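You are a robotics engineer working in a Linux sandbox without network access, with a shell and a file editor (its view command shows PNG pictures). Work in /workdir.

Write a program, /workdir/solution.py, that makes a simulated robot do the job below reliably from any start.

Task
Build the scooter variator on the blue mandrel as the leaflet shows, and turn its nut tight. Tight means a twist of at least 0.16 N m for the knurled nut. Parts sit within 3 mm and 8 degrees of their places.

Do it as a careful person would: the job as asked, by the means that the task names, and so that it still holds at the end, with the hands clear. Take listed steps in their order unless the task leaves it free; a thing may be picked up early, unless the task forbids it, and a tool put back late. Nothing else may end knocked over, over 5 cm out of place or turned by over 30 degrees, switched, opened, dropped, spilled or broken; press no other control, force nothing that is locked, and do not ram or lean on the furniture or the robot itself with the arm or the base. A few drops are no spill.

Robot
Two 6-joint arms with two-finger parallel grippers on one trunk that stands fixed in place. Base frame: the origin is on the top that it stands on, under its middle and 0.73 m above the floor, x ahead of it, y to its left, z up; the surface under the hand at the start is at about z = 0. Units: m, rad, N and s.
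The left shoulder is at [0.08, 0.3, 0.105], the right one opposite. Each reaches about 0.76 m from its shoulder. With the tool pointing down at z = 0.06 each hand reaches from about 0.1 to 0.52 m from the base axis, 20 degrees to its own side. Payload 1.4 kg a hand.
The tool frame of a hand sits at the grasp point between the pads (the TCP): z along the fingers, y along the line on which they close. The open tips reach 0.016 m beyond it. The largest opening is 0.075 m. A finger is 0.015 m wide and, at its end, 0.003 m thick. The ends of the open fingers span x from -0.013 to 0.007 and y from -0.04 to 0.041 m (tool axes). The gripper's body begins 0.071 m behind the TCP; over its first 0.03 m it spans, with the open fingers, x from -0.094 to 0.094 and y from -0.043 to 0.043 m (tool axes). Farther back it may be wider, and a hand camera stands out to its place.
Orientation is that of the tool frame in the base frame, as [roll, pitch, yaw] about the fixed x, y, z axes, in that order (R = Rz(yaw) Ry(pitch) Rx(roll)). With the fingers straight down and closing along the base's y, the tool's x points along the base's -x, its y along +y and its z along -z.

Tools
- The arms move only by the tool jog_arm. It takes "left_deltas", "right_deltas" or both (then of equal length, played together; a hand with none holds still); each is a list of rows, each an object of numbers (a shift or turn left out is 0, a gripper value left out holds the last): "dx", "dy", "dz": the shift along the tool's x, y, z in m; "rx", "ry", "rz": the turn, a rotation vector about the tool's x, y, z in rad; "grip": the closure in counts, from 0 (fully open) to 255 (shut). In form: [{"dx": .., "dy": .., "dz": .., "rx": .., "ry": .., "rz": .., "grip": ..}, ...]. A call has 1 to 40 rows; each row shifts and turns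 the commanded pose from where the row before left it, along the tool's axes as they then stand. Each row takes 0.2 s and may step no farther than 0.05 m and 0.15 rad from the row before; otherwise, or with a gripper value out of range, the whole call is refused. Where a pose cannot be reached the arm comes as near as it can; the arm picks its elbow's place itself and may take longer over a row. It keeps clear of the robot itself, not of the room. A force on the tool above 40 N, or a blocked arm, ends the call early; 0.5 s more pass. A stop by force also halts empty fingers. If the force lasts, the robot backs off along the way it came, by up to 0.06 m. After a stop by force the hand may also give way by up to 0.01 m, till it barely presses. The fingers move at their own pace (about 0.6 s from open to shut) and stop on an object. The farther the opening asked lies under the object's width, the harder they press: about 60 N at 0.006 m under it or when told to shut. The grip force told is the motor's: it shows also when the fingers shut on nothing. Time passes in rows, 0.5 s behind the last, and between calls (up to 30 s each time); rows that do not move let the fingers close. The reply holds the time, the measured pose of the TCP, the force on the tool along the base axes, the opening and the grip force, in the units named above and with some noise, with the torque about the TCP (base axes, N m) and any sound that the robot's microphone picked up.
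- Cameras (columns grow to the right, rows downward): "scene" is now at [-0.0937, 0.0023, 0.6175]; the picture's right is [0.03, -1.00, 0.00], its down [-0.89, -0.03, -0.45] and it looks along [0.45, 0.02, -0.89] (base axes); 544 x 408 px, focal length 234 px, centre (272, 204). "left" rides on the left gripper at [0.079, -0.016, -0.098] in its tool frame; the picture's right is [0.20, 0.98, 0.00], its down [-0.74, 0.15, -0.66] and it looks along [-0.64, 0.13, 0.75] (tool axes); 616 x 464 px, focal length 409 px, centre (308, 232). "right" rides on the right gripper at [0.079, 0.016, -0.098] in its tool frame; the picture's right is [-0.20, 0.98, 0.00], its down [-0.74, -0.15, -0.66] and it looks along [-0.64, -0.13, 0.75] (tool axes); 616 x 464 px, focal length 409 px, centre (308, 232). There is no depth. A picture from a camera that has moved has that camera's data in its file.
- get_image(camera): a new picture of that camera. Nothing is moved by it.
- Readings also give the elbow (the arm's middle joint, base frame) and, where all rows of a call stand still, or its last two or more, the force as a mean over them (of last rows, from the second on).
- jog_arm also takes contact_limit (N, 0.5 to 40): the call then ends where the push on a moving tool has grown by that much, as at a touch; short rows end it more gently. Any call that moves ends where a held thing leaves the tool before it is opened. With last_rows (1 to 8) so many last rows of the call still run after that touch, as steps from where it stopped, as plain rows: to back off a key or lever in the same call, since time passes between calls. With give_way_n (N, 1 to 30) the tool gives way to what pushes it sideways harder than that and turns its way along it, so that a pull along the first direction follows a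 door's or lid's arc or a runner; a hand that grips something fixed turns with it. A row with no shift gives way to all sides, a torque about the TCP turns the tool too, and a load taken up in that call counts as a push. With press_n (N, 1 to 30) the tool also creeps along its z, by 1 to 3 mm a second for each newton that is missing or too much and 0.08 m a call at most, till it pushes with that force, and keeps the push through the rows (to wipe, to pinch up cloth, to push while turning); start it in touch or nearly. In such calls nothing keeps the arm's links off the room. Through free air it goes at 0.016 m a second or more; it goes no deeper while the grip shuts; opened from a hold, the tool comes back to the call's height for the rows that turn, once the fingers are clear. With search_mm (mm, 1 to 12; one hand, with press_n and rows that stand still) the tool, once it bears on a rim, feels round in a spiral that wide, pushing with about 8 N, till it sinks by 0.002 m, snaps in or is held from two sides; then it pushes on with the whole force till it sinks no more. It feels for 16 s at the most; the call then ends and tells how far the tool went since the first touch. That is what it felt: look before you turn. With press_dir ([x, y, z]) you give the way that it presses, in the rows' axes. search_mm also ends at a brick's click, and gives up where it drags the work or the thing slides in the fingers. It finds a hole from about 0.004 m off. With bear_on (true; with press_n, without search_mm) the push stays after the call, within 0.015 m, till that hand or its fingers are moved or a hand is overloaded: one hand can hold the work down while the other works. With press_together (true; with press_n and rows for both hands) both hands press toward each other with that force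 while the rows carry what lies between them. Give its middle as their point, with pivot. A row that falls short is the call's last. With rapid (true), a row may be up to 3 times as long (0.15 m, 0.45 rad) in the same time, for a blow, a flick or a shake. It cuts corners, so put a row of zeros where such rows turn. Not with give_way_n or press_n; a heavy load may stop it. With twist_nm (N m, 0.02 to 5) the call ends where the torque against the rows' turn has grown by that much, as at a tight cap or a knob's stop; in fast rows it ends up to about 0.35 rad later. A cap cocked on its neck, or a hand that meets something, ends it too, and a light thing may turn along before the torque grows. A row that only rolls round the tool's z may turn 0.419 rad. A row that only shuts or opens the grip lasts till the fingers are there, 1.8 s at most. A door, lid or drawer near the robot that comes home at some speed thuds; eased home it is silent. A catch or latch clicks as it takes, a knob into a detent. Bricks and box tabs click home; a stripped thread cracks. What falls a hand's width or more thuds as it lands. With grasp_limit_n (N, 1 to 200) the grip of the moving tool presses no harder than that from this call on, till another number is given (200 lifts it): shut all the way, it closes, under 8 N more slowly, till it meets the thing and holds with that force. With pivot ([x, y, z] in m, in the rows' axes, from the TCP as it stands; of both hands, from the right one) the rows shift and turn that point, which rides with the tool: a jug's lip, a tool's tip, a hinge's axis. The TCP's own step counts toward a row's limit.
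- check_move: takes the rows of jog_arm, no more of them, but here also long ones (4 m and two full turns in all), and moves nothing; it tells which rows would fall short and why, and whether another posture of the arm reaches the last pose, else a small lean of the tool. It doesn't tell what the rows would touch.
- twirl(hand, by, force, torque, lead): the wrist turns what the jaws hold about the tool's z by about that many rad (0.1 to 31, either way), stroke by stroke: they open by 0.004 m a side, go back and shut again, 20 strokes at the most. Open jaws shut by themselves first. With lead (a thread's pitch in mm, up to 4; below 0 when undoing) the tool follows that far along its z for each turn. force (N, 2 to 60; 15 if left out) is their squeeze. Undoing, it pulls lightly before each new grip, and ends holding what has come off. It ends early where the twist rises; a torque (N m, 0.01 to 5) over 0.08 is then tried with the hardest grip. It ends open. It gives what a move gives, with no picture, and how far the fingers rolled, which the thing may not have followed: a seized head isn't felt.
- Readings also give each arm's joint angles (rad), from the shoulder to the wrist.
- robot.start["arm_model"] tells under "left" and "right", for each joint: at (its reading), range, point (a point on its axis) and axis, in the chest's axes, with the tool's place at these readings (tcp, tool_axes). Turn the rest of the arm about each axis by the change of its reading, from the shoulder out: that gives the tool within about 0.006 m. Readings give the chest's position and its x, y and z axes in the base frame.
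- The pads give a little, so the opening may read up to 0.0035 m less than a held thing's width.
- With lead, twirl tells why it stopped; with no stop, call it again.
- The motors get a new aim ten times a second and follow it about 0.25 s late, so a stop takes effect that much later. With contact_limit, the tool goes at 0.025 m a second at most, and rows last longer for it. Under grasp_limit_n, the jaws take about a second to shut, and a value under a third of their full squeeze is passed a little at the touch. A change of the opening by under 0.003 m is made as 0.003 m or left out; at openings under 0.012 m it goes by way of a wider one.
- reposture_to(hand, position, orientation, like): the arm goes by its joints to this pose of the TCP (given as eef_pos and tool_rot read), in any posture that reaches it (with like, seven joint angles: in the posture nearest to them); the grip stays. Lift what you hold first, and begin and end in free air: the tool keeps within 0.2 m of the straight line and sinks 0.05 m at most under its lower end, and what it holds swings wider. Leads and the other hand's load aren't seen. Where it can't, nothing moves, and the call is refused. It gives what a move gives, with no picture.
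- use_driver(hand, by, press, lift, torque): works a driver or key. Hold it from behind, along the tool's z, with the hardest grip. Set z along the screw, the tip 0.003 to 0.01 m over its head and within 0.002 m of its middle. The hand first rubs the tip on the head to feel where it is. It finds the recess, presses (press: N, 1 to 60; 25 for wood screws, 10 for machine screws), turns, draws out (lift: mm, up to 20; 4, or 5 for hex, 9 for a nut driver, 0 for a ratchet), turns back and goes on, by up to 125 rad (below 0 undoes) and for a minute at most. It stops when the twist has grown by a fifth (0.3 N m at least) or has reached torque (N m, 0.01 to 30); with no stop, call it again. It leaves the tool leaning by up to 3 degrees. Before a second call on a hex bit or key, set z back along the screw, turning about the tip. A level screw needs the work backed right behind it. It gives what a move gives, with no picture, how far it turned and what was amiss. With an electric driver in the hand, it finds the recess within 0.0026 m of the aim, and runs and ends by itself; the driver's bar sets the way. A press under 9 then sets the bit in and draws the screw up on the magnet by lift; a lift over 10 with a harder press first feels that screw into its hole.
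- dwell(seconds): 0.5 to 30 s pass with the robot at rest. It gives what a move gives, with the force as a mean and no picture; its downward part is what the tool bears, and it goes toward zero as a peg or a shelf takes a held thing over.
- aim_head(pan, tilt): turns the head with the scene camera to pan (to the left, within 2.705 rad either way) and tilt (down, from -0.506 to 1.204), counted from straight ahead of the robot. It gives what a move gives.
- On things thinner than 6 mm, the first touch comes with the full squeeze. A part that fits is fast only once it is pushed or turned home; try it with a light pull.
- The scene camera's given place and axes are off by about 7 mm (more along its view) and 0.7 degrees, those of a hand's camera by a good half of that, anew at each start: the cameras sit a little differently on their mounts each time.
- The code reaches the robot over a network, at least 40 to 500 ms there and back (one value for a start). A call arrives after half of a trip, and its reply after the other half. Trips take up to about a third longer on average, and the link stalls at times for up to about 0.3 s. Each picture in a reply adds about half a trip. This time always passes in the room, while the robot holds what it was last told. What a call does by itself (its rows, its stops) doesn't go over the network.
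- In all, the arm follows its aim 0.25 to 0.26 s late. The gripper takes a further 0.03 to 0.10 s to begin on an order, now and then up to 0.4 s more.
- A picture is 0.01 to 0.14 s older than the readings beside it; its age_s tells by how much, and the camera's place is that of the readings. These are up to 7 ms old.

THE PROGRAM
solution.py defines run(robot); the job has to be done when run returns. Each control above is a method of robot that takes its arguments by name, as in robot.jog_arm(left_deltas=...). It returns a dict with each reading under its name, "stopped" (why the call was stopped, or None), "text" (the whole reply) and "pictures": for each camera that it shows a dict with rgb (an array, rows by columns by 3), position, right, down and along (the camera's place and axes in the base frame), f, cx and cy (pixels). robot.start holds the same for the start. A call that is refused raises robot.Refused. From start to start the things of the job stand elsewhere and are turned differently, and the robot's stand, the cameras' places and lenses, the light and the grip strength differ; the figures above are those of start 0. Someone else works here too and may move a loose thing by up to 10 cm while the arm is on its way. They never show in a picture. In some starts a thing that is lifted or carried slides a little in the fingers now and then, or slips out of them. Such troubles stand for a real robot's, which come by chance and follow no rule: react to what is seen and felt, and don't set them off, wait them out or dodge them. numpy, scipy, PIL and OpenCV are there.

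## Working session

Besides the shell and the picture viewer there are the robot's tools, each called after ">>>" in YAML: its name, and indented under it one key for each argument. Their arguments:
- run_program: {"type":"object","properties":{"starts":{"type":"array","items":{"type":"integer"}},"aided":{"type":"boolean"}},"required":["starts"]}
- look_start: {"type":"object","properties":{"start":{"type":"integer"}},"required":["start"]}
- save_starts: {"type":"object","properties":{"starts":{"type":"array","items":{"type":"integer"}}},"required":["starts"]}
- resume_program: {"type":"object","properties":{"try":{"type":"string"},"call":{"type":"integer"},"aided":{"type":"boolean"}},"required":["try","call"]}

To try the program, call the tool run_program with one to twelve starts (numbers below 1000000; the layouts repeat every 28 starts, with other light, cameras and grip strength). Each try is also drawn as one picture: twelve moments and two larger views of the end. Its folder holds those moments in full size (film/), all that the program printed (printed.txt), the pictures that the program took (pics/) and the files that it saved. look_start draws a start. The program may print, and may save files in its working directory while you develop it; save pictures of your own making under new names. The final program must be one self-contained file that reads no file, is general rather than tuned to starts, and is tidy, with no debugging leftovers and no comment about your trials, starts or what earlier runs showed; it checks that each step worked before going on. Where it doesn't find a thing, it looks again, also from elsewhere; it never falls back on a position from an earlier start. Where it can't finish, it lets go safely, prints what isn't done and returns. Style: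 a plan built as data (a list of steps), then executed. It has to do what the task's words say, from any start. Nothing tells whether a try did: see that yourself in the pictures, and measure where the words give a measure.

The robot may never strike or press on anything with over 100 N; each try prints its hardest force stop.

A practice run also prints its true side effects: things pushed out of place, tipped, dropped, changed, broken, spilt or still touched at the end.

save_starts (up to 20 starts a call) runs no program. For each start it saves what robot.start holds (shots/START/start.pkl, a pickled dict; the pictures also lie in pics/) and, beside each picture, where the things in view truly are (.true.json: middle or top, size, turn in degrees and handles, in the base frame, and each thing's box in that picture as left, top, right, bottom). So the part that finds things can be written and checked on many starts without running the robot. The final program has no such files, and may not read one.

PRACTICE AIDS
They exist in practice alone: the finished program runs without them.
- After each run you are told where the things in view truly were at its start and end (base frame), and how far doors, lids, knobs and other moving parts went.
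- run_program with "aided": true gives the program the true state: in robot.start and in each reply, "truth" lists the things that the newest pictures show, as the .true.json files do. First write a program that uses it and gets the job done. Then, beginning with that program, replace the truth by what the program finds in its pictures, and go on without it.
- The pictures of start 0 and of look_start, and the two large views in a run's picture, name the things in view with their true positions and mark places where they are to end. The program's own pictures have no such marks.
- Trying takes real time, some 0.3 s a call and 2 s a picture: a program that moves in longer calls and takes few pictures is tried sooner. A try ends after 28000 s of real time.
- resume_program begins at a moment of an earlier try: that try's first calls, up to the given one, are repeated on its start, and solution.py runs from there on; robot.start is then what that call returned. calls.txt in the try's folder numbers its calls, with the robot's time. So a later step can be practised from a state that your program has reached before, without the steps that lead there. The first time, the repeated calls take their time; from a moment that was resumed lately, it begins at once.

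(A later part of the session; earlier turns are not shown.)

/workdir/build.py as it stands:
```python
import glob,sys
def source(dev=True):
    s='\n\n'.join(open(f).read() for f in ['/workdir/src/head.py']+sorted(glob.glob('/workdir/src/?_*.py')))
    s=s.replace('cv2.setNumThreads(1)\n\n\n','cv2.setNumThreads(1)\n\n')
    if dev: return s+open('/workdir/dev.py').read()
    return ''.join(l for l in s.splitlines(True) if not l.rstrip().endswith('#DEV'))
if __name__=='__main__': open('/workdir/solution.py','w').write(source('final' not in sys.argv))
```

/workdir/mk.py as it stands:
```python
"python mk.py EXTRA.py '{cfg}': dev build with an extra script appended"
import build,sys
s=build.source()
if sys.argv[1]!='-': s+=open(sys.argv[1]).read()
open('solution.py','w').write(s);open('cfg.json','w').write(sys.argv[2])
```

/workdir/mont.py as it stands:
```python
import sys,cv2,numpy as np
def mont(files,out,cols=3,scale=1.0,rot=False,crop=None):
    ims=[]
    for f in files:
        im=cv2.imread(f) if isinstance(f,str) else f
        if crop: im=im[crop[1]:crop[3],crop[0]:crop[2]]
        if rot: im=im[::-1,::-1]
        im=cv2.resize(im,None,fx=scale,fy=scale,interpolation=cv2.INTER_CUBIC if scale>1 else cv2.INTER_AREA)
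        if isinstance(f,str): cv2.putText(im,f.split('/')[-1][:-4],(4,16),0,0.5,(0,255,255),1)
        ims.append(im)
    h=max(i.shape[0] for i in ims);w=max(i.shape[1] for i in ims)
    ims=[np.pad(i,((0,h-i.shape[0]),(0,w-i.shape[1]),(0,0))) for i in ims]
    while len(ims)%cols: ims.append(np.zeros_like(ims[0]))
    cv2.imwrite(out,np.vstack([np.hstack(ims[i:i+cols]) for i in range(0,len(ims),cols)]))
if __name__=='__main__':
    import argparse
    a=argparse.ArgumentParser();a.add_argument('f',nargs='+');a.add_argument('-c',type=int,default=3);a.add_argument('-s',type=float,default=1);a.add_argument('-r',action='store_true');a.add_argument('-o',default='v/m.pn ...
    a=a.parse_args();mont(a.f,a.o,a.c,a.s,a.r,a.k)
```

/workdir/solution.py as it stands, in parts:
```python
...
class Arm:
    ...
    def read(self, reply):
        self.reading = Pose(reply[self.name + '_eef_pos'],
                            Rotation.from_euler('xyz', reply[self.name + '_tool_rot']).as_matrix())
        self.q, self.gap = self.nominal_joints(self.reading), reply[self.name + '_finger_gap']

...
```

```bash
cd /workdir && cat src/l_handle.py src/m_build.py src/z_plan.py
```

```text
# ---------------------------------------------------------------- handling things

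class Handler(Watcher):
    """Picks parts up, puts them down, and moves them about till the left arm can take them to the mandrel."""

    def travel(self, arm, tool):
        arm.travel(arm.joints(tool), self.bench.obstacles(arm.held))

    def pick(self, arm, part, plan):
        """Looks at the part from just outside its grip, takes it and lifts it."""
        kind, tool = part.kind, plan.pick.tool
        on_part, outside, arm.width = part.pose.inv() @ tool, entry(tool, kind), plan.grip.width
        arm.grip(arm.width + OPENING)
        self.travel(arm, tool.shifted(outside))
        for attempt in range(4):
            arm.settle(tool.shifted(outside), side=outside, anew=attempt == 0)
            self.see_part(part, arm.look())
            tool = part.pose @ on_part
            error = tool.shifted(outside) - arm.pose()
            if norm(error[:2]) < 2.5 * MM and norm(error[3:]) < 3 * DEG:
                break
        if norm(tool.p - plan.pick.tool.p) > 6 * MM and not is_roomy(arm, tool, arm.width, self.bench.obstacles(part)):
            raise Trouble(f'the {kind.name} has been moved')
        if kind is FIXED_PULLEY:
            tool = tool @ Pose([2 * MM, 0, 0])
        arm.way_out, arm.mishaps = [tool.shifted(outside)], arm.mishaps + [tool]
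        arm.go_straight(tool, 8 * MM)
        note('at grip', (tool - arm.pose()) * 1e3)  #DEV
        arm.settle(tool, (1.5 * MM, 1.5 * MM), tries=2, side=outside, learn=0.2)
        note('at grip', (tool - arm.pose()) * 1e3)  #DEV
        if norm(tool(TIPS) - arm.pose()(TIPS)) > 4 * MM:
            raise Trouble(f'something is in the way at the {kind.name}')
        arm.grip(0)
        meant, got, middle = on_part.inv(), arm.pose().inv() @ part.pose, kind.shape.middle
        twist = np.r_[got(middle) - meant(middle), (got - meant)[3:]] * [1, 0, 1, 0, 1, 0]
        arm.held, arm.in_hand, part.score = part, nudge_about(meant, twist, meant(middle)), 0.0
        note('gap', round(arm.gap * 1e3, 1), arm.width * 1e3)  #DEV
        if not arm.is_holding():
            raise Trouble(f'the {kind.name} was missed')
        lift = max(35 * MM, SHAFT_TOP + 8 * MM - part.pose.p[2]) if part.aloft else 35 * MM
        arm.way_out, part.aloft = [arm.pose().raised(lift)], False
        arm.go_straight(arm.way_out[0], 7 * MM, learn=0.3)
        arm.way_out, arm.mishaps = [], arm.mishaps[:-1]
        self.see_hold(arm, arm.look(), first=True)

    def place_for_held(self, arm, *goals):
        """How to put the held part down at the first of these goals that allows it."""
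        grip, obstacles = Grip(arm.in_hand.inv(), arm.width, 0), self.bench.obstacles(arm.held)
        for goal in goals:
            place = plan_place(arm, grip, goal, obstacles)
            if place.tool:
                return place
        raise Trouble(f'the {arm.held.kind.name} is held askew')

    def let_go(self, arm, lift):
        """Opens the fingers and takes them away."""
        kind, tool = arm.held.kind, arm.pose()
        tool = tool.shifted(entry(tool, kind)) if kind is FIXED_PULLEY else tool
        arm.grip(arm.width + LET_GO)
        arm.held, arm.way_out = None, [tool, *arm.way_out[-1:]]
        if kind is FIXED_PULLEY:
            arm.go_straight(tool, 7 * MM)
        arm.go_straight(tool.raised(lift), 10 * MM)
        arm.way_out = []

    def put_down(self, arm, *goals):
        part, place = arm.held, self.place_for_held(arm, *goals)
        self.travel(arm, place.tool.raised(goals[0].lift))
        arm.settle(place.tool.raised(goals[0].lift), (3 * MM, 3 * MM), tries=1)
        self.see_hold(arm, arm.look())
        place = self.place_for_held(arm, Goal(Pose.stack([place.part]), goals[0].lift), *goals)
        arm.go_straight(place.tool.raised(place.spare + 8 * MM), 8 * MM, learn=0.3)
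        arm.go_straight(place.tool.raised(place.spare), 4 * MM)
        note('put down', (arm.pose() - place.tool) * 1e3)  #DEV
        part.pose, part.staged = part.kind.settled(arm.pose() @ arm.in_hand), True
        self.let_go(arm, goals[0].lift)
        self.see_part(part, arm.look())

    def lay_aside(self, arm):
        """Puts the held part down on a free place, in the best attitude that its hold allows."""
        goals = [list(self.staging_goals(arm.held.kind, spot)) for spot in self.free_spots(arm.held, arm)]
        self.put_down(arm, *itertools.chain(*zip(*goals)))

    # ------------------------------------------------ moving parts to better places

    def free_spots(self, part, arm):
        """Roomy places on the bench that this arm and the left one reach well."""
        ground = self.bench.ground
        room = cKDTree(self.bench.obstacles(part)[:, :2]).query(ground)[0] - part.kind.shape.radius
        far = np.array([norm(ground - one.base[:2]) for one in (self.left, arm)])
        cost = (1.5 * fade(room, 0.1, 0.02) + (room < 0.03) * 9 + (abs(far - 0.3) / 0.15).max(0) ** 2
                + 9 * (norm(ground - part.middle[:2]) < 0.03))
        for _ in range(5):
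            spot = ground[cost.argmin()]
            cost = cost + 9 * (norm(ground - spot) < 0.05)
            yield spot

    def staging_goals(self, kind, spot):
        """Ways to lay the part there: as it is fitted, so that it tips into that attitude, or any way that is left."""
        outward = bearing(spot - self.left.base[:2])
        yaws = [rot_z(outward + (turn + half) * DEG) for turn in (0, -20, 20, -40, 40) for half in (0, 180)]
        tilts = [exp([*axis, 0]) for axis in ring(14 * DEG, 4)]
        for attitudes in ([yaw @ kind.usual[0] for yaw in yaws],
                          [yaw @ tilt @ kind.usual[0] for yaw in yaws for tilt in tilts],
                          [yaw @ R for yaw in yaws for R in kind.usual[1:] + kind.rare if R is not OVERTURNED]):
            if attitudes:
                yield Goal(alike(kind, [kind.resting(R, spot) for R in attitudes]), 36 * MM)

    def staging_plan(self, part):
        arms, obstacles = [arm for arm in self.arms if arm.bench_tint is not None], self.bench.obstacles(part)
        for level in range(3):
            options = []
            for arm in arms:
                if can_pick(arm, part.kind, part.pose, obstacles):
                    for spot in self.free_spots(part, arm):
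                        goal = next(itertools.islice(self.staging_goals(part.kind, spot), level, None), None)
                        plan = goal and plan_move(arm, part.kind, part.pose, goal, obstacles, 2.5)
                        if plan:
                            options.append((plan.cost + 0.3 * (arm is self.right), arm, plan, goal))
                            break
            if options:
                return min(options, key=lambda option: option[0])[1:]
        return None

    def stage(self, part):
        """Moves a part to where the left arm can take it well; tells whether there was a way to."""
        found = part.kind is not FIXED_PULLEY and self.staging_plan(part)
        if not found:
            return False
        arm, plan, goal = found
        note('stage', part.kind.name, arm.name, part.kind.grips.index(plan.grip), round(plan.cost, 2), plan.place.spare, part.pose.p * 1e3, plan.place.tool.p * 1e3)  #DEV
        if arm is self.right:
            self.left.park(self.bench.obstacles())
        self.pick(arm, part, plan)
        self.put_down(arm, Goal(Pose.stack([plan.place.part]), goal.lift), goal)
        if arm is self.right:
            arm.park(self.bench.obstacles())
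        return True

    def hindrance(self, part, goal):
        """The loose part that is most in the way of taking this one to its goal."""
        loose = [other for other in self.bench.parts if other.kind in KIT and not other.fitted and other is not part]
        plan = plan_move(self.left, part.kind, part.pose, goal, self.bench.obstacles(part, *loose))
        if not plan or not loose:
            return None
        q = self.left.joints(plan.pick.tool.shifted(entry(plan.pick.tool, part.kind) / 2))
        return min(loose, key=lambda other: self.left.clearance(q, plan.grip.width + OPENING, other.pose(other.kind.shape.skin)))

    def prepare(self, kind, goal):
        """A loose part of this kind and the plan that takes it to the goal; parts are moved about till there is one."""
        for _ in range(5):
            parts = sorted(self.bench.all(kind, False), key=lambda part: (not part.staged, norm(part.middle - self.left.base)))
            for part in parts:
                plan = plan_move(self.left, kind, part.pose, goal, self.bench.obstacles(part), 3.0 if part.staged else 1.35)
                if plan:
                    return part, plan
            if not any(self.stage(part) for part in parts):
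                for part in parts:
                    part.staged = True
                    if not plan_move(self.left, kind, part.pose, goal, self.bench.obstacles(part)):
                        other = self.hindrance(part, goal)
                        if other and self.stage(other):
                            break
        raise Trouble(f'there is no way to take the {kind.name} to its place')

    # ------------------------------------------------ after a trouble

    def withdraw(self, arm):
        """Takes the hand out of whatever it is in, and finds out whether it still holds its part."""
        arm.read(self.robot.dwell(seconds=1))
        if arm.held and not arm.is_holding():
            arm.held.pose, arm.held.lost = arm.pose() @ arm.in_hand, True
            arm.held = None
        if arm.way_out and not arm.held:
            arm.grip(min(arm.gap, arm.width) + LET_GO)
        while arm.way_out:
            arm.go_straight(arm.way_out.pop(0), 8 * MM)

    def recover(self):
        """Frees the hands and looks again at the place of the trouble, till all parts are known once more."""
        places = [arm.pose().p for arm in self.arms if arm.pose().p[2] < 0.2]
        for arm in self.arms:
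            self.withdraw(arm)
            if arm.held and arm.held.kind is not FIXED_PULLEY:
                self.lay_aside(arm)
        if not self.mandrel or self.left.held:
            return
        self.right.park(self.bench.obstacles())
        self.left.grip(0)
        gone = [part for part in self.bench.parts if part.lost]
        places = [part.middle for part in gone] or places
        if any(norm((place - self.surveyed.p)[:2]) < 0.08 for place in places):
            views = self.stack_views()
            places = [part.middle for part in gone if not (views and self.find_on_stack(part, views))]
        self.bench.parts = [part for part in self.bench.parts if not part.lost]
        for place in places:
            self.look_round(place)
        self.look_for_missing()

    def clear_hands(self):
        """Puts down whatever is held and takes the hands away."""
        for arm in self.arms:
            for action in (self.withdraw, lambda one: one.held and self.lay_aside(one),
                           lambda one: one.park(self.bench.obstacles(one.held))):
                try:
                    action(arm)
                except Trouble as trouble:
                    print(f'While clearing the hands: {trouble}.')
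# ---------------------------------------------------------------- building

THREAD_LEAD = 1.75 * MM / (2 * np.pi)
POST_GRIPS = grips(3.5, (40, 0, 44), (0, 1, 0), -UP, (20, 0, 40, -20, -40), (3,))
POST_ABOVE_SEAT = 14.5 * MM
TIGHT_TWIST = 0.25


class Builder(Handler):
    """Puts the parts on the mandrel and turns the nut."""

    def goal(self, kind):
        seats = self.seats(kind)
        lift = SHAFT_TOP + 8 * MM - SEATS[kind] if kind in SEATS else 33 * MM
        if kind is NUT:
            return Goal(Pose.stack([seats[0] @ spin(bearing(seats[0].p - self.left.base) + 35 * DEG - seats[0].yaw)]), lift)
        return Goal(alike(kind, seats), lift)

    def fetch(self, kind):
        """Brings a part of this kind over the stack; gives the tool's pose at its seat."""
        arm, goals = self.left, [self.goal(kind)]
        if not arm.held:
            if kind is FIXED_PULLEY:
                self.see_fins(self.bench.all(kind)[0])
            part, plan = self.prepare(kind, goals[0])
            goals.insert(0, Goal(Pose.stack([plan.place.part]), goals[0].lift))
            note('plan', kind.name, kind.grips.index(plan.grip), round(plan.cost, 2), plan.place.spare, arm.joints(plan.pick.tool), arm.joints(plan.place.tool))  #DEV
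            if kind.large:
                arm.grip(plan.grip.width + OPENING)
                self.travel(arm, plan.place.tool.raised(goals[0].lift + 4 * MM))
                arm.settle(plan.place.tool.raised(goals[0].lift), tries=1, anew=True)
                self.see_stack(arm.look())
            self.pick(arm, part, plan)
        tool = self.place_for_held(arm, *goals).tool
        self.travel(arm, tool.raised(goals[0].lift + 4 * MM))
        arm.way_out = [tool.raised(goals[0].lift)]
        return tool

    def aim(self, arm, tool, lift, within):
        """Brings the held part over its seat, by pictures that show both; tells how to put it there."""
        part, kind = arm.held, arm.held.kind
        for attempt in range(6):
            arm.settle(self.above(tool, lift), within, arm.in_hand(kind.shape.middle), anew=attempt == 0)
            view, wanted = arm.look(), tool @ arm.in_hand
            self.see_hold(arm, view)
            if not kind.large:
                self.see_stack(view, part)
            seat = nearest_alike(kind, self.seats(kind), wanted)
            tool, error = seat @ arm.in_hand.inv(), self.above(seat, lift)(kind.shape.middle) - part.middle
            error, askew = error @ rot_z(-arm.side * arm.q[0]), norm((seat - part.pose)[3:])
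            note('aim', error * 1e3, round(askew / DEG, 1))  #DEV
            if (abs(error[:2]) < within).all() and askew < 2 * DEG:
                break
        return self.place_for_held(arm, Goal(Pose.stack([seat]), self.goal(kind).lift))

    def sink(self, arm, tool, height):
        """Lowers the tool to a height over this pose; tells by how much it is held up."""
        arm.go_straight(self.above(tool, height), 4 * MM)
        note('sink', round(height * 1e3), (arm.pose() - self.above(tool, height)) * 1e3, _R.last['left_contact_force'])  #DEV
        return (arm.pose().p - self.above(tool, height).p)[2]

    def lower(self, arm, tool, heights):
        """Lowers the held ring down the shaft through these heights, feeling round wherever it is held up."""
        for height in heights:
            radii = [4 * MM, 3 * MM, 2 * MM, 1 * MM]
            while (short := self.sink(arm, tool, height)) > 3.3 * MM:
                if not radii:
                    raise Trouble(f'the {arm.held.kind.name} does not go down the shaft')
                press = self.above(tool, max(height - 2 * MM, height + short - 7 * MM))
                arm.follow([arm.joints(press.shifted([*xy, 0])) for xy in [*ring(radii.pop(), 10), (0, 0)]])
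            tool = tool.shifted((arm.pose().p - self.above(tool, height).p) * [0.5, 0.5, 0])

    def thread(self, arm, tool):
        """Takes the held ring down the shaft to its seat."""
        kind = arm.held.kind
        top = SHAFT_TOP - SEATS[kind] - (9 * MM if kind is FIXED_PULLEY else 0)
        place = self.aim(arm, tool, top + 5 * MM, (0.9 * MM, 0.8 * MM))
        self.lower(arm, place.tool, [*np.arange(top - 7 * MM, place.spare + 3 * MM, -10 * MM), place.spare])
        return place

    def nest(self, arm, tool):
        """Lowers the held roller into its pocket."""
        for _ in range(5):
            place = self.aim(arm, tool, 18 * MM, (0.8 * MM, 0.6 * MM))
            if self.sink(arm, place.tool, place.spare) < 3 * MM:
                return place
            tool = place.tool
            arm.go_straight(self.above(tool, 22 * MM), 6 * MM)
        raise Trouble('the roller does not go into its pocket')

    def straddle(self, arm, tool):
        """Lowers the held slide over its post, and then into the notch; the pulley turns with it till it is there."""
        for _ in range(10):
            place = self.aim(arm, tool, POST_ABOVE_SEAT + 3 * MM, (0.5 * MM, 0.4 * MM))
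            tool = place.tool
            if self.sink(arm, tool, POST_ABOVE_SEAT - 5 * MM) < 3 * MM:
                for shift in np.array([0, 1, -1, 2, -2, 3, -3]) * MM:
                    aside = tool.shifted(shift * place.part.R[:, 1])
                    if shift:
                        arm.go_straight(self.above(aside, POST_ABOVE_SEAT - 4 * MM), 2 * MM)
                    if self.sink(arm, aside, place.spare) < 3 * MM:
                        return place
            if CFG.get('peek'): self.see_hold(arm, arm.look())  #DEV
            arm.go_straight(self.above(tool, POST_ABOVE_SEAT + 7 * MM), 6 * MM)
        raise Trouble('the slide does not go onto its post')

    def put_on(self, kind, count=1):
        """Takes parts of this kind to their seats till so many are on the stack."""
        arm = self.left
        while len(self.bench.all(kind, True)) < count:
            if kind not in SEATS:
                self.bring_seat_in_reach(kind)
            tool = self.fetch(kind)
            part, place = arm.held, {ROLLER: self.nest, SLIDE: self.straddle}.get(kind, self.thread)(arm, tool)
            part.pose, way_out = place.part, arm.way_out
            self.let_go(arm, 20 * MM)
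            if kind is not FIXED_PULLEY:
                arm.way_out = way_out
            self.see_seated(part, arm.look())
            arm.go_straight(arm.pose().raised(max(self.goal(kind).lift - 20 * MM if kind in SEATS else 0, 15 * MM)), 14 * MM)
            arm.way_out = []

    # ------------------------------------------------ turning things on the shaft

    def turned(self, pose, turn, lead=0.0):
        """The pose, taken round the shaft (clockwise from above if turn > 0) and down the thread."""
        base = self.mandrel.pose
        return base @ Pose(-turn * lead * UP, rot_z(-turn)) @ base.inv() @ pose

    def stroke(self, tool, turn, lead=0.0, step=0.1):
        """The joint readings, as far as the arm has them, that take the tool round the shaft."""
        angles = np.linspace(0, turn, int(abs(turn) / step) + 2)[1:]
        path = self.left.joints(Pose.stack([self.turned(tool, angle, lead) for angle in angles]))
        return list(path[:np.argmax(np.r_[self.left.leeway(path), -1] < 0.02)])

    def turning_hold(self, part, choices, turn):
        """The best hold on a part of the stack from which the hand can turn it so far; its tool is None if there is none."""
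        def judge(tool):
            return crowding(min(self.left.clearance(self.left.joints(self.turned(tool, share * turn).raised(lift)),
                                                    choices[0].width + OPENING, obstacles if share == 0 else others)
                                for share in (0, 0.5, 1) for lift in (0, 20 * MM))), 0.0

        obstacles, others = self.bench.obstacles(), self.bench.obstacles(*self.turning_parts())
        poses = alike(part.kind, [part.pose])
        tools = Pose.stack([poses[k] @ grip.tool for grip in choices for k in range(len(poses.p))])
        costs = np.max([strain(self.left, self.turned(tools, share * turn), (0, 25 * MM * UP))
                        for share in np.linspace(0, 1, 5)], 0)
        return best_hold(costs + np.repeat([grip.cost for grip in choices], len(poses.p)), tools, judge, 3.0)

    def turning_parts(self):
        return [part for part in self.stack() if part.kind in (SLIDING_PULLEY, ROLLER, RAMP_PLATE, SLIDE)]

    def turn(self, part, choices, turn, along):
        """Turns a part of the stack, and some others along with it; tells whether the arm has a way to."""
        arm, hold = self.left, self.turning_hold(part, choices, turn)
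        if not hold.tool:
            return False
        on_part, arm.width = part.pose.inv() @ hold.tool, choices[0].width
        arm.grip(arm.width + OPENING)
        self.travel(arm, self.above(hold.tool, 25 * MM))
        arm.settle(self.above(hold.tool, 20 * MM), anew=True)
        self.see_stack(arm.look())
        tool = part.pose @ on_part
        arm.way_out = [self.above(tool, 25 * MM)]
        arm.go_straight(tool, 6 * MM)
        arm.settle(tool, tries=2, learn=0.2)
        arm.grip(0, grasp_limit_n=15)
        arm.way_out = [self.above(self.turned(tool, turn), 25 * MM)]
        arm.follow(self.stroke(arm.pose(), turn))
        arm.grip(arm.width + LET_GO, grasp_limit_n=200)
        for other in along:
            other.pose = self.turned(other.pose, turn)
        arm.go_straight(arm.way_out.pop())
        self.see_stack(arm.look())
        return True

    def bring_seat_in_reach(self, kind):
        """Turns the sliding pulley, by a post or by the ramp plate, till the arm reaches a free seat well."""
        def ease(turn):
            goal = self.goal(kind)
            return min(strain(self.left, self.turned(goal.poses, turn) @ grip.tool, (0, goal.lift * UP)).min() + grip.cost
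                       for grip in kind.grips[:2 if kind is ROLLER else 20])

        handle, = self.bench.all(RAMP_PLATE, True) or self.bench.all(SLIDING_PULLEY)
        if ease(0) > 1.0 and (kind is ROLLER or self.bench.all(SLIDE, True)):
            for turn in sorted((60 * DEG, -60 * DEG), key=ease):
                note('turn', turn, ease(0), ease(turn))  #DEV
                if ease(turn) < ease(0) and self.turn(handle, POST_GRIPS if kind is ROLLER else RAMP_PLATE.grips, turn,
                                                      self.turning_parts()):
                    break

    def true_up_ramp(self):
        """Turns the ramp plate till the posts stand in the middle of its notches."""
        (ramp,), (pulley,) = self.bench.all(RAMP_PLATE), self.bench.all(SLIDING_PULLEY)
        for _ in range(4):
            askew = wrap(ramp.pose.yaw - pulley.pose.yaw, RAMP_PLATE.period)
            note('ramp askew', askew / DEG)  #DEV
            if abs(askew) < 1.3 * DEG or not self.turn(ramp, RAMP_PLATE.grips, askew, [ramp]):
                break

    def start_nut(self):
        """Sets the nut on the thread and turns it in by a stroke."""
        arm = self.left
        if self.bench.all(NUT, True):
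            return
        place = self.aim(arm, self.fetch(NUT), SHAFT_TOP + 5 * MM - SEATS[NUT], (0.8 * MM, 0.7 * MM))
        self.lower(arm, place.tool, [10 * MM])
        arm.follow(self.stroke(self.above(place.tool, 6 * MM), 100 * DEG, THREAD_LEAD))
        arm.go_straight(arm.pose().raised(0.5 * MM))
        arm.held.pose = arm.pose() @ arm.in_hand
        self.let_go(arm, 20 * MM)
        self.see_nut(arm.look())

    def turn_nut(self, tool, turn, squeeze):
        """One stroke on the nut, and the way back; tells by how much the twist grew, and whether that stopped it."""
        arm, path = self.left, self.stroke(tool, turn, THREAD_LEAD, 0.08)
        arm.way_out = [self.above(tool, 25 * MM)]
        arm.settle(tool, (1.5 * MM, 1.5 * MM), tries=2, learn=0.2)
        arm.grip(0, grasp_limit_n=squeeze)
        if not arm.is_holding():
            raise Trouble('the nut was missed')
        reply = arm.follow(path, twist_nm=TIGHT_TWIST)
        done = int(np.argmin([abs(q - arm.q).max() for q in path]))
        note('stroke', done, len(path), round(arm.gap * 1e3, 1), (arm.pose() - arm.pose(path[done])) * 1e3, reply['left_ft_torque'], reply['left_grasp_force'], reply['stopped'])  #DEV
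        arm.grip(arm.width + 16 * MM, grasp_limit_n=200)
        arm.follow(path[:done:2][::-1] + [arm.joints(tool)])
        return bool(reply['stopped'])

    def tighten(self):
        """Turns the nut down, stroke by stroke, till it is in its seat and has twice stopped the hand by its twist."""
        self.start_nut()
        arm, (nut,) = self.left, self.bench.all(NUT)
        for turn in np.array([140, 110, 80, 50]) * DEG:
            hold = self.turning_hold(nut, NUT.grips, turn)
            if hold.tool:
                break
        else:
            raise Trouble('the nut is out of reach')
        on_axis, arm.width, stops = Pose(nut.pose.p).inv() @ hold.tool, NUT.grips[0].width, 0
        arm.grip(arm.width + 16 * MM)
        self.travel(arm, self.above(hold.tool, 20 * MM))
        arm.go_straight(self.above(hold.tool, 3 * MM))
        for _ in range(int(60 / turn)):
            height = self.see_nut(arm.look())
            stopped = self.turn_nut(Pose(nut.pose.p) @ on_axis, turn, CFG.get('squeeze', 30))
            stops = stops + 1 if stopped and height < 1.2 * MM else 0
            if stops == 2:
                return
        raise Trouble('the nut does not get tight')
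# ---------------------------------------------------------------- the plan

Step = namedtuple('Step', 'name action arguments')
ATTEMPTS = 6

PLAN = [
    Step('find the parts', Builder.survey, ()),
    Step('put on the fixed pulley', Builder.put_on, (FIXED_PULLEY,)),
    Step('put on the shim', Builder.put_on, (SHIM,)),
    Step('put on the boss', Builder.put_on, (BOSS,)),
    Step('put on the sliding pulley', Builder.put_on, (SLIDING_PULLEY,)),
    *(Step(f'put in roller {number} of 6', Builder.put_on, (ROLLER, number)) for number in range(1, 7)),
    Step('put on the ramp plate', Builder.put_on, (RAMP_PLATE,)),
    Step('true up the ramp plate', Builder.true_up_ramp, ()),
    *(Step(f'put on slide {number} of 3', Builder.put_on, (SLIDE, number)) for number in range(1, 4)),
    Step('put on the spacer', Builder.put_on, (SPACER,)),
    Step('start the nut', Builder.start_nut, ()),
    Step('turn the nut tight', Builder.tighten, ()),
]


def carry_out(builder, step):
    """Tries a step, and again after each trouble; tells whether it got done."""
    for attempt in range(ATTEMPTS):
        try:
            if attempt:
                builder.recover()
            step.action(builder, *step.arguments)
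            return True
        except (Trouble, builder.robot.Refused) as trouble:
            print(f'{step.name}: {trouble}.')
            note('TROUBLE', trouble)  #DEV
    return False


def run(robot):
    builder, undone = Builder(robot), []
    for number, step in enumerate(PLAN):
        builder = checkpoint(builder, number)  #DEV
        if builder is None: return  #DEV
        if number < builder.first: continue  #DEV
        if not carry_out(builder, step):
            undone = PLAN[number:]
            break
    builder.clear_hands()
    print('Not done: ' + '; '.join(step.name for step in undone) if undone else 'The variator is built and its nut is tight.')
```

```bash
cd /workdir && cat > chk.py <<'E'
"crude undefined-name and attribute check of solution.py"
import ast,builtins,symtable,sys
s=open('solution.py').read(); t=symtable.symtable(s,'s','exec')
top={x.get_name() for x in t.get_symbols() if x.is_assigned() or x.is_imported() or x.is_namespace()}
used=set()
def walk(t):
    for x in t.get_symbols():
        if x.is_global() and x.is_referenced():
            used.add(x.get_name())
            if x.get_name() not in top and not hasattr(builtins,x.get_name()): print('undefined',x.get_name(),'in',t.get_name())
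        if t.get_type()=='function' and x.is_local() and not x.is_referenced() and not x.is_parameter() and not x.get_name().startswith('_') and not any(x.get_name() in [y.get_name() for y in c.get_symbols()] for c in t.get_children()): print('unused local',x.get_name(),'in',t.get_name())
    for c in t.get_children(): walk(c)
walk(t)
print('unused globals',sorted(top-used))
tr=ast.parse(s); defs=set(); uses=set()
for n in ast.walk(tr):
    if isinstance(n,ast.FunctionDef): defs.add(n.name)
    if isinstance(n,ast.Attribute): (defs if isinstance(n.ctx,ast.Store) else uses).add(n.attr)
    if isinstance(n,ast.Name): uses.add(n.id) if isinstance(n.ctx,ast.Load) else 0
for n in ast.walk(tr):
    if isinstance(n,ast.Attribute) and isinstance(n.value,ast.Name) and n.value.id in('self','arm','part','view','builder','Builder') and n.attr not in defs: print('attr?',n.value.id,n.attr,n.lineno)
print('unused defs',sorted(d for d in defs-uses if not d.startswith('__')))
print('long lines',[i+1 for i,l in enumerate(s.split('# ======')[0].split('\n')) if len(l)>125 and not l.endswith('#DEV')])
E
python mk.py - '{"views":1,"peek":1}' && python chk.py; cat jl.py; cat off.py; df -h . | tail -1
```

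```text
unused local axes in grips
unused local step in stances
unused local behind in clearance
unused local high in clearance
unused local chance in detours
unused local channels in colours
unused local now in calibrate
unused local cameras in calibrate
unused local middle in screens_before
unused local size in screens_before
unused local total in colour_spots
unused local large in take_stock
unused local screens in review
unused local x in bench_tint
unused local y in bench_tint
unused local pulley in seats
unused local target in stack_views
unused local top in find_on_stack
unused local outward in staging_goals
unused local tilts in staging_goals
unused local views in recover
unused local press in lower
unused globals ['_LOG', 'all_round', 'fin_grip', 'glob', 'io']
attr? self CELL 172
attr? self CELL 172
attr? self CELL 239
attr? self CORNERS 876
attr? self CORNERS 876
attr? self CELL 247
attr? self CELL 223
unused defs ['persistent_id', 'persistent_load', 'reducer_override']
long lines [393, 1092, 1229, 1575, 1868, 1873, 2228]
import pickle,sys,numpy as np
np.set_printoptions(precision=1,suppress=True,linewidth=230,formatter={'float':lambda x:f'{x:6.1f}'})
def load(p):
    out=[]
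    with open(p,'rb') as f:
        while True:
            try: out.append(pickle.load(f))
            except EOFError: return out
if __name__=='__main__':
    R=load(f'runs/{sys.argv[1]}/joints.pkl');a,b=int(sys.argv[2]),int(sys.argv[3])
    for r in R:
        if not a<=r[1]<=b: continue
        if r[0]=='look': print(r[1],'look  drift',(r[6]-r[3])*1e3); continue
        tag,n,arm,q,cmd,held,before,path,commands,ways,learn=r
        print(n,tag[:6],'need',(path[-1]-before[0])*1e3,'miss',(q-path[-1])*1e3,'cmd-q',(cmd-q)*1e3,'w',''.join('-0+'[int(w)+1] for w in ways),len(path))
import build,json,glob,time,sys
exec(build.source())
from mont import mont
STARTS=[0,2,5,8,9,11,13,15,17,22,23,27]
def truth(k):
    out=[]
    for f in ('scene','left','right'):
        for t in json.load(open(f'shots/{k}/pics/000_{f}.true.json'))['things']:
            if not any(t['name']==o['name'] and t['centre']==o['centre'] for o in out): out.append(t)
    return out
def cal(k): return undump(f'runs/008_start{k}/cal.pkl')
KEY={'blue mandrel':'mandrel','finned fixed pulley':'fixed','brass shim':'shim','steel boss':'boss','sliding pulley':'sliding','orange roller':'roller','gold ramp plate':'ramp','white slide':'slide','dark spacer':'spacer','knurled nut':'nut'}
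def true_pose(t):
    k=KEY[t['name']];c=np.array(t['centre']);y=t['yaw']*DEG;z=t['foot_top_z']
    if k=='roller' and z[1]-z[0]>.017: return Pose(c,rot_z(y)@rot_x(np.pi/2))@Pose([0,0,-.0075])
    return Pose([c[0],c[1],z[0]],rot_z(y+(30*DEG if k in('sliding','ramp') else 0)))
def over(view,items,zoom=300,pad=10,screens=()):
    uv=np.concatenate([view.project(p(s.hull.corners)) for s,p in items]);lo=np.clip(uv.min(0)-pad,0,view.size-10).astype(int);hi=np.clip(uv.max(0)+pad,lo+10,view.size).astype(int)
    im=view.rgb[lo[1]:hi[1],lo[0]:hi[0],::-1];im=(255*(im/max(120,np.percentile(im,99.5))).clip(0,1)**.75).astype(np.uint8);z=zoom/max(im.shape[:2]);im=cv2.resize(im,None,fx=z,fy=z,interpolation=cv2.INTER_CUBIC)
    for s,p in items:
        pts,_=visible_edges(s,p,view,[(a,b) for a,b in list(items)+list(screens) if b is not p])
        for u in (view.project(p(pts))-lo+.5)*z-.5: cv2.circle(im,tuple(np.round(u*4).astype(int)),3,(255,0,255),-1,cv2.LINE_AA,2)
    return im
def tune(make,par,steps,cases,free,rounds=3,reaches=(2,1.5,1.5)):
    "cases: [pose, views, screens]"
    def score(par,keep=False):
        s=make(**par);tot=0;n=0
        for c in cases:
            f=fit(s,c[0],c[1],free,c[2],reaches);tot+=f.score*f.count;n+=f.count
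            if keep: c[0]=f.pose
        return tot/n
    best=score(par,True)
    for r in range(rounds):
        for k,st in steps.items():
            for d in (st/2**r,-st/2**r):
                while True:
                    p2={**par,k:round(par[k]+d,2)};s=score(p2)
                    if s<=best: break
                    best,par=s,p2
        best=score(par,True);print(round(best,3),par)
    return par
KIND={'mandrel':MANDREL,'fixed':FIXED_PULLEY,'shim':SHIM,'boss':BOSS,'sliding':SLIDING_PULLEY,'roller':ROLLER,'ramp':RAMP_PLATE,'slide':SLIDE,'spacer':SPACER,'nut':NUT}
SHAPES={k:v.shape for k,v in KIND.items()}
def cal2(k):
    arms,views=cal(k);m=truth(k)[0]['centre'];m=[t for t in truth(k) if 'mandrel' in t['name']][0]['centre']
    x,y=np.mgrid[.1:.42:.005,-.25:.25:.005].reshape(2,-1);G=np.c_[x,y+m[1],0*x]
    for who in (*arms,None):
        vs=[v for v in views if v.arm is who]
        if not vs: continue
        b=np.median(np.concatenate([v.tint_at(G) for v in vs]),0)
        for v in vs: v.bench_tint=b
    return arms,views,np.array(m)
/dev/vda        252G  3.4G   78G   5% /
```

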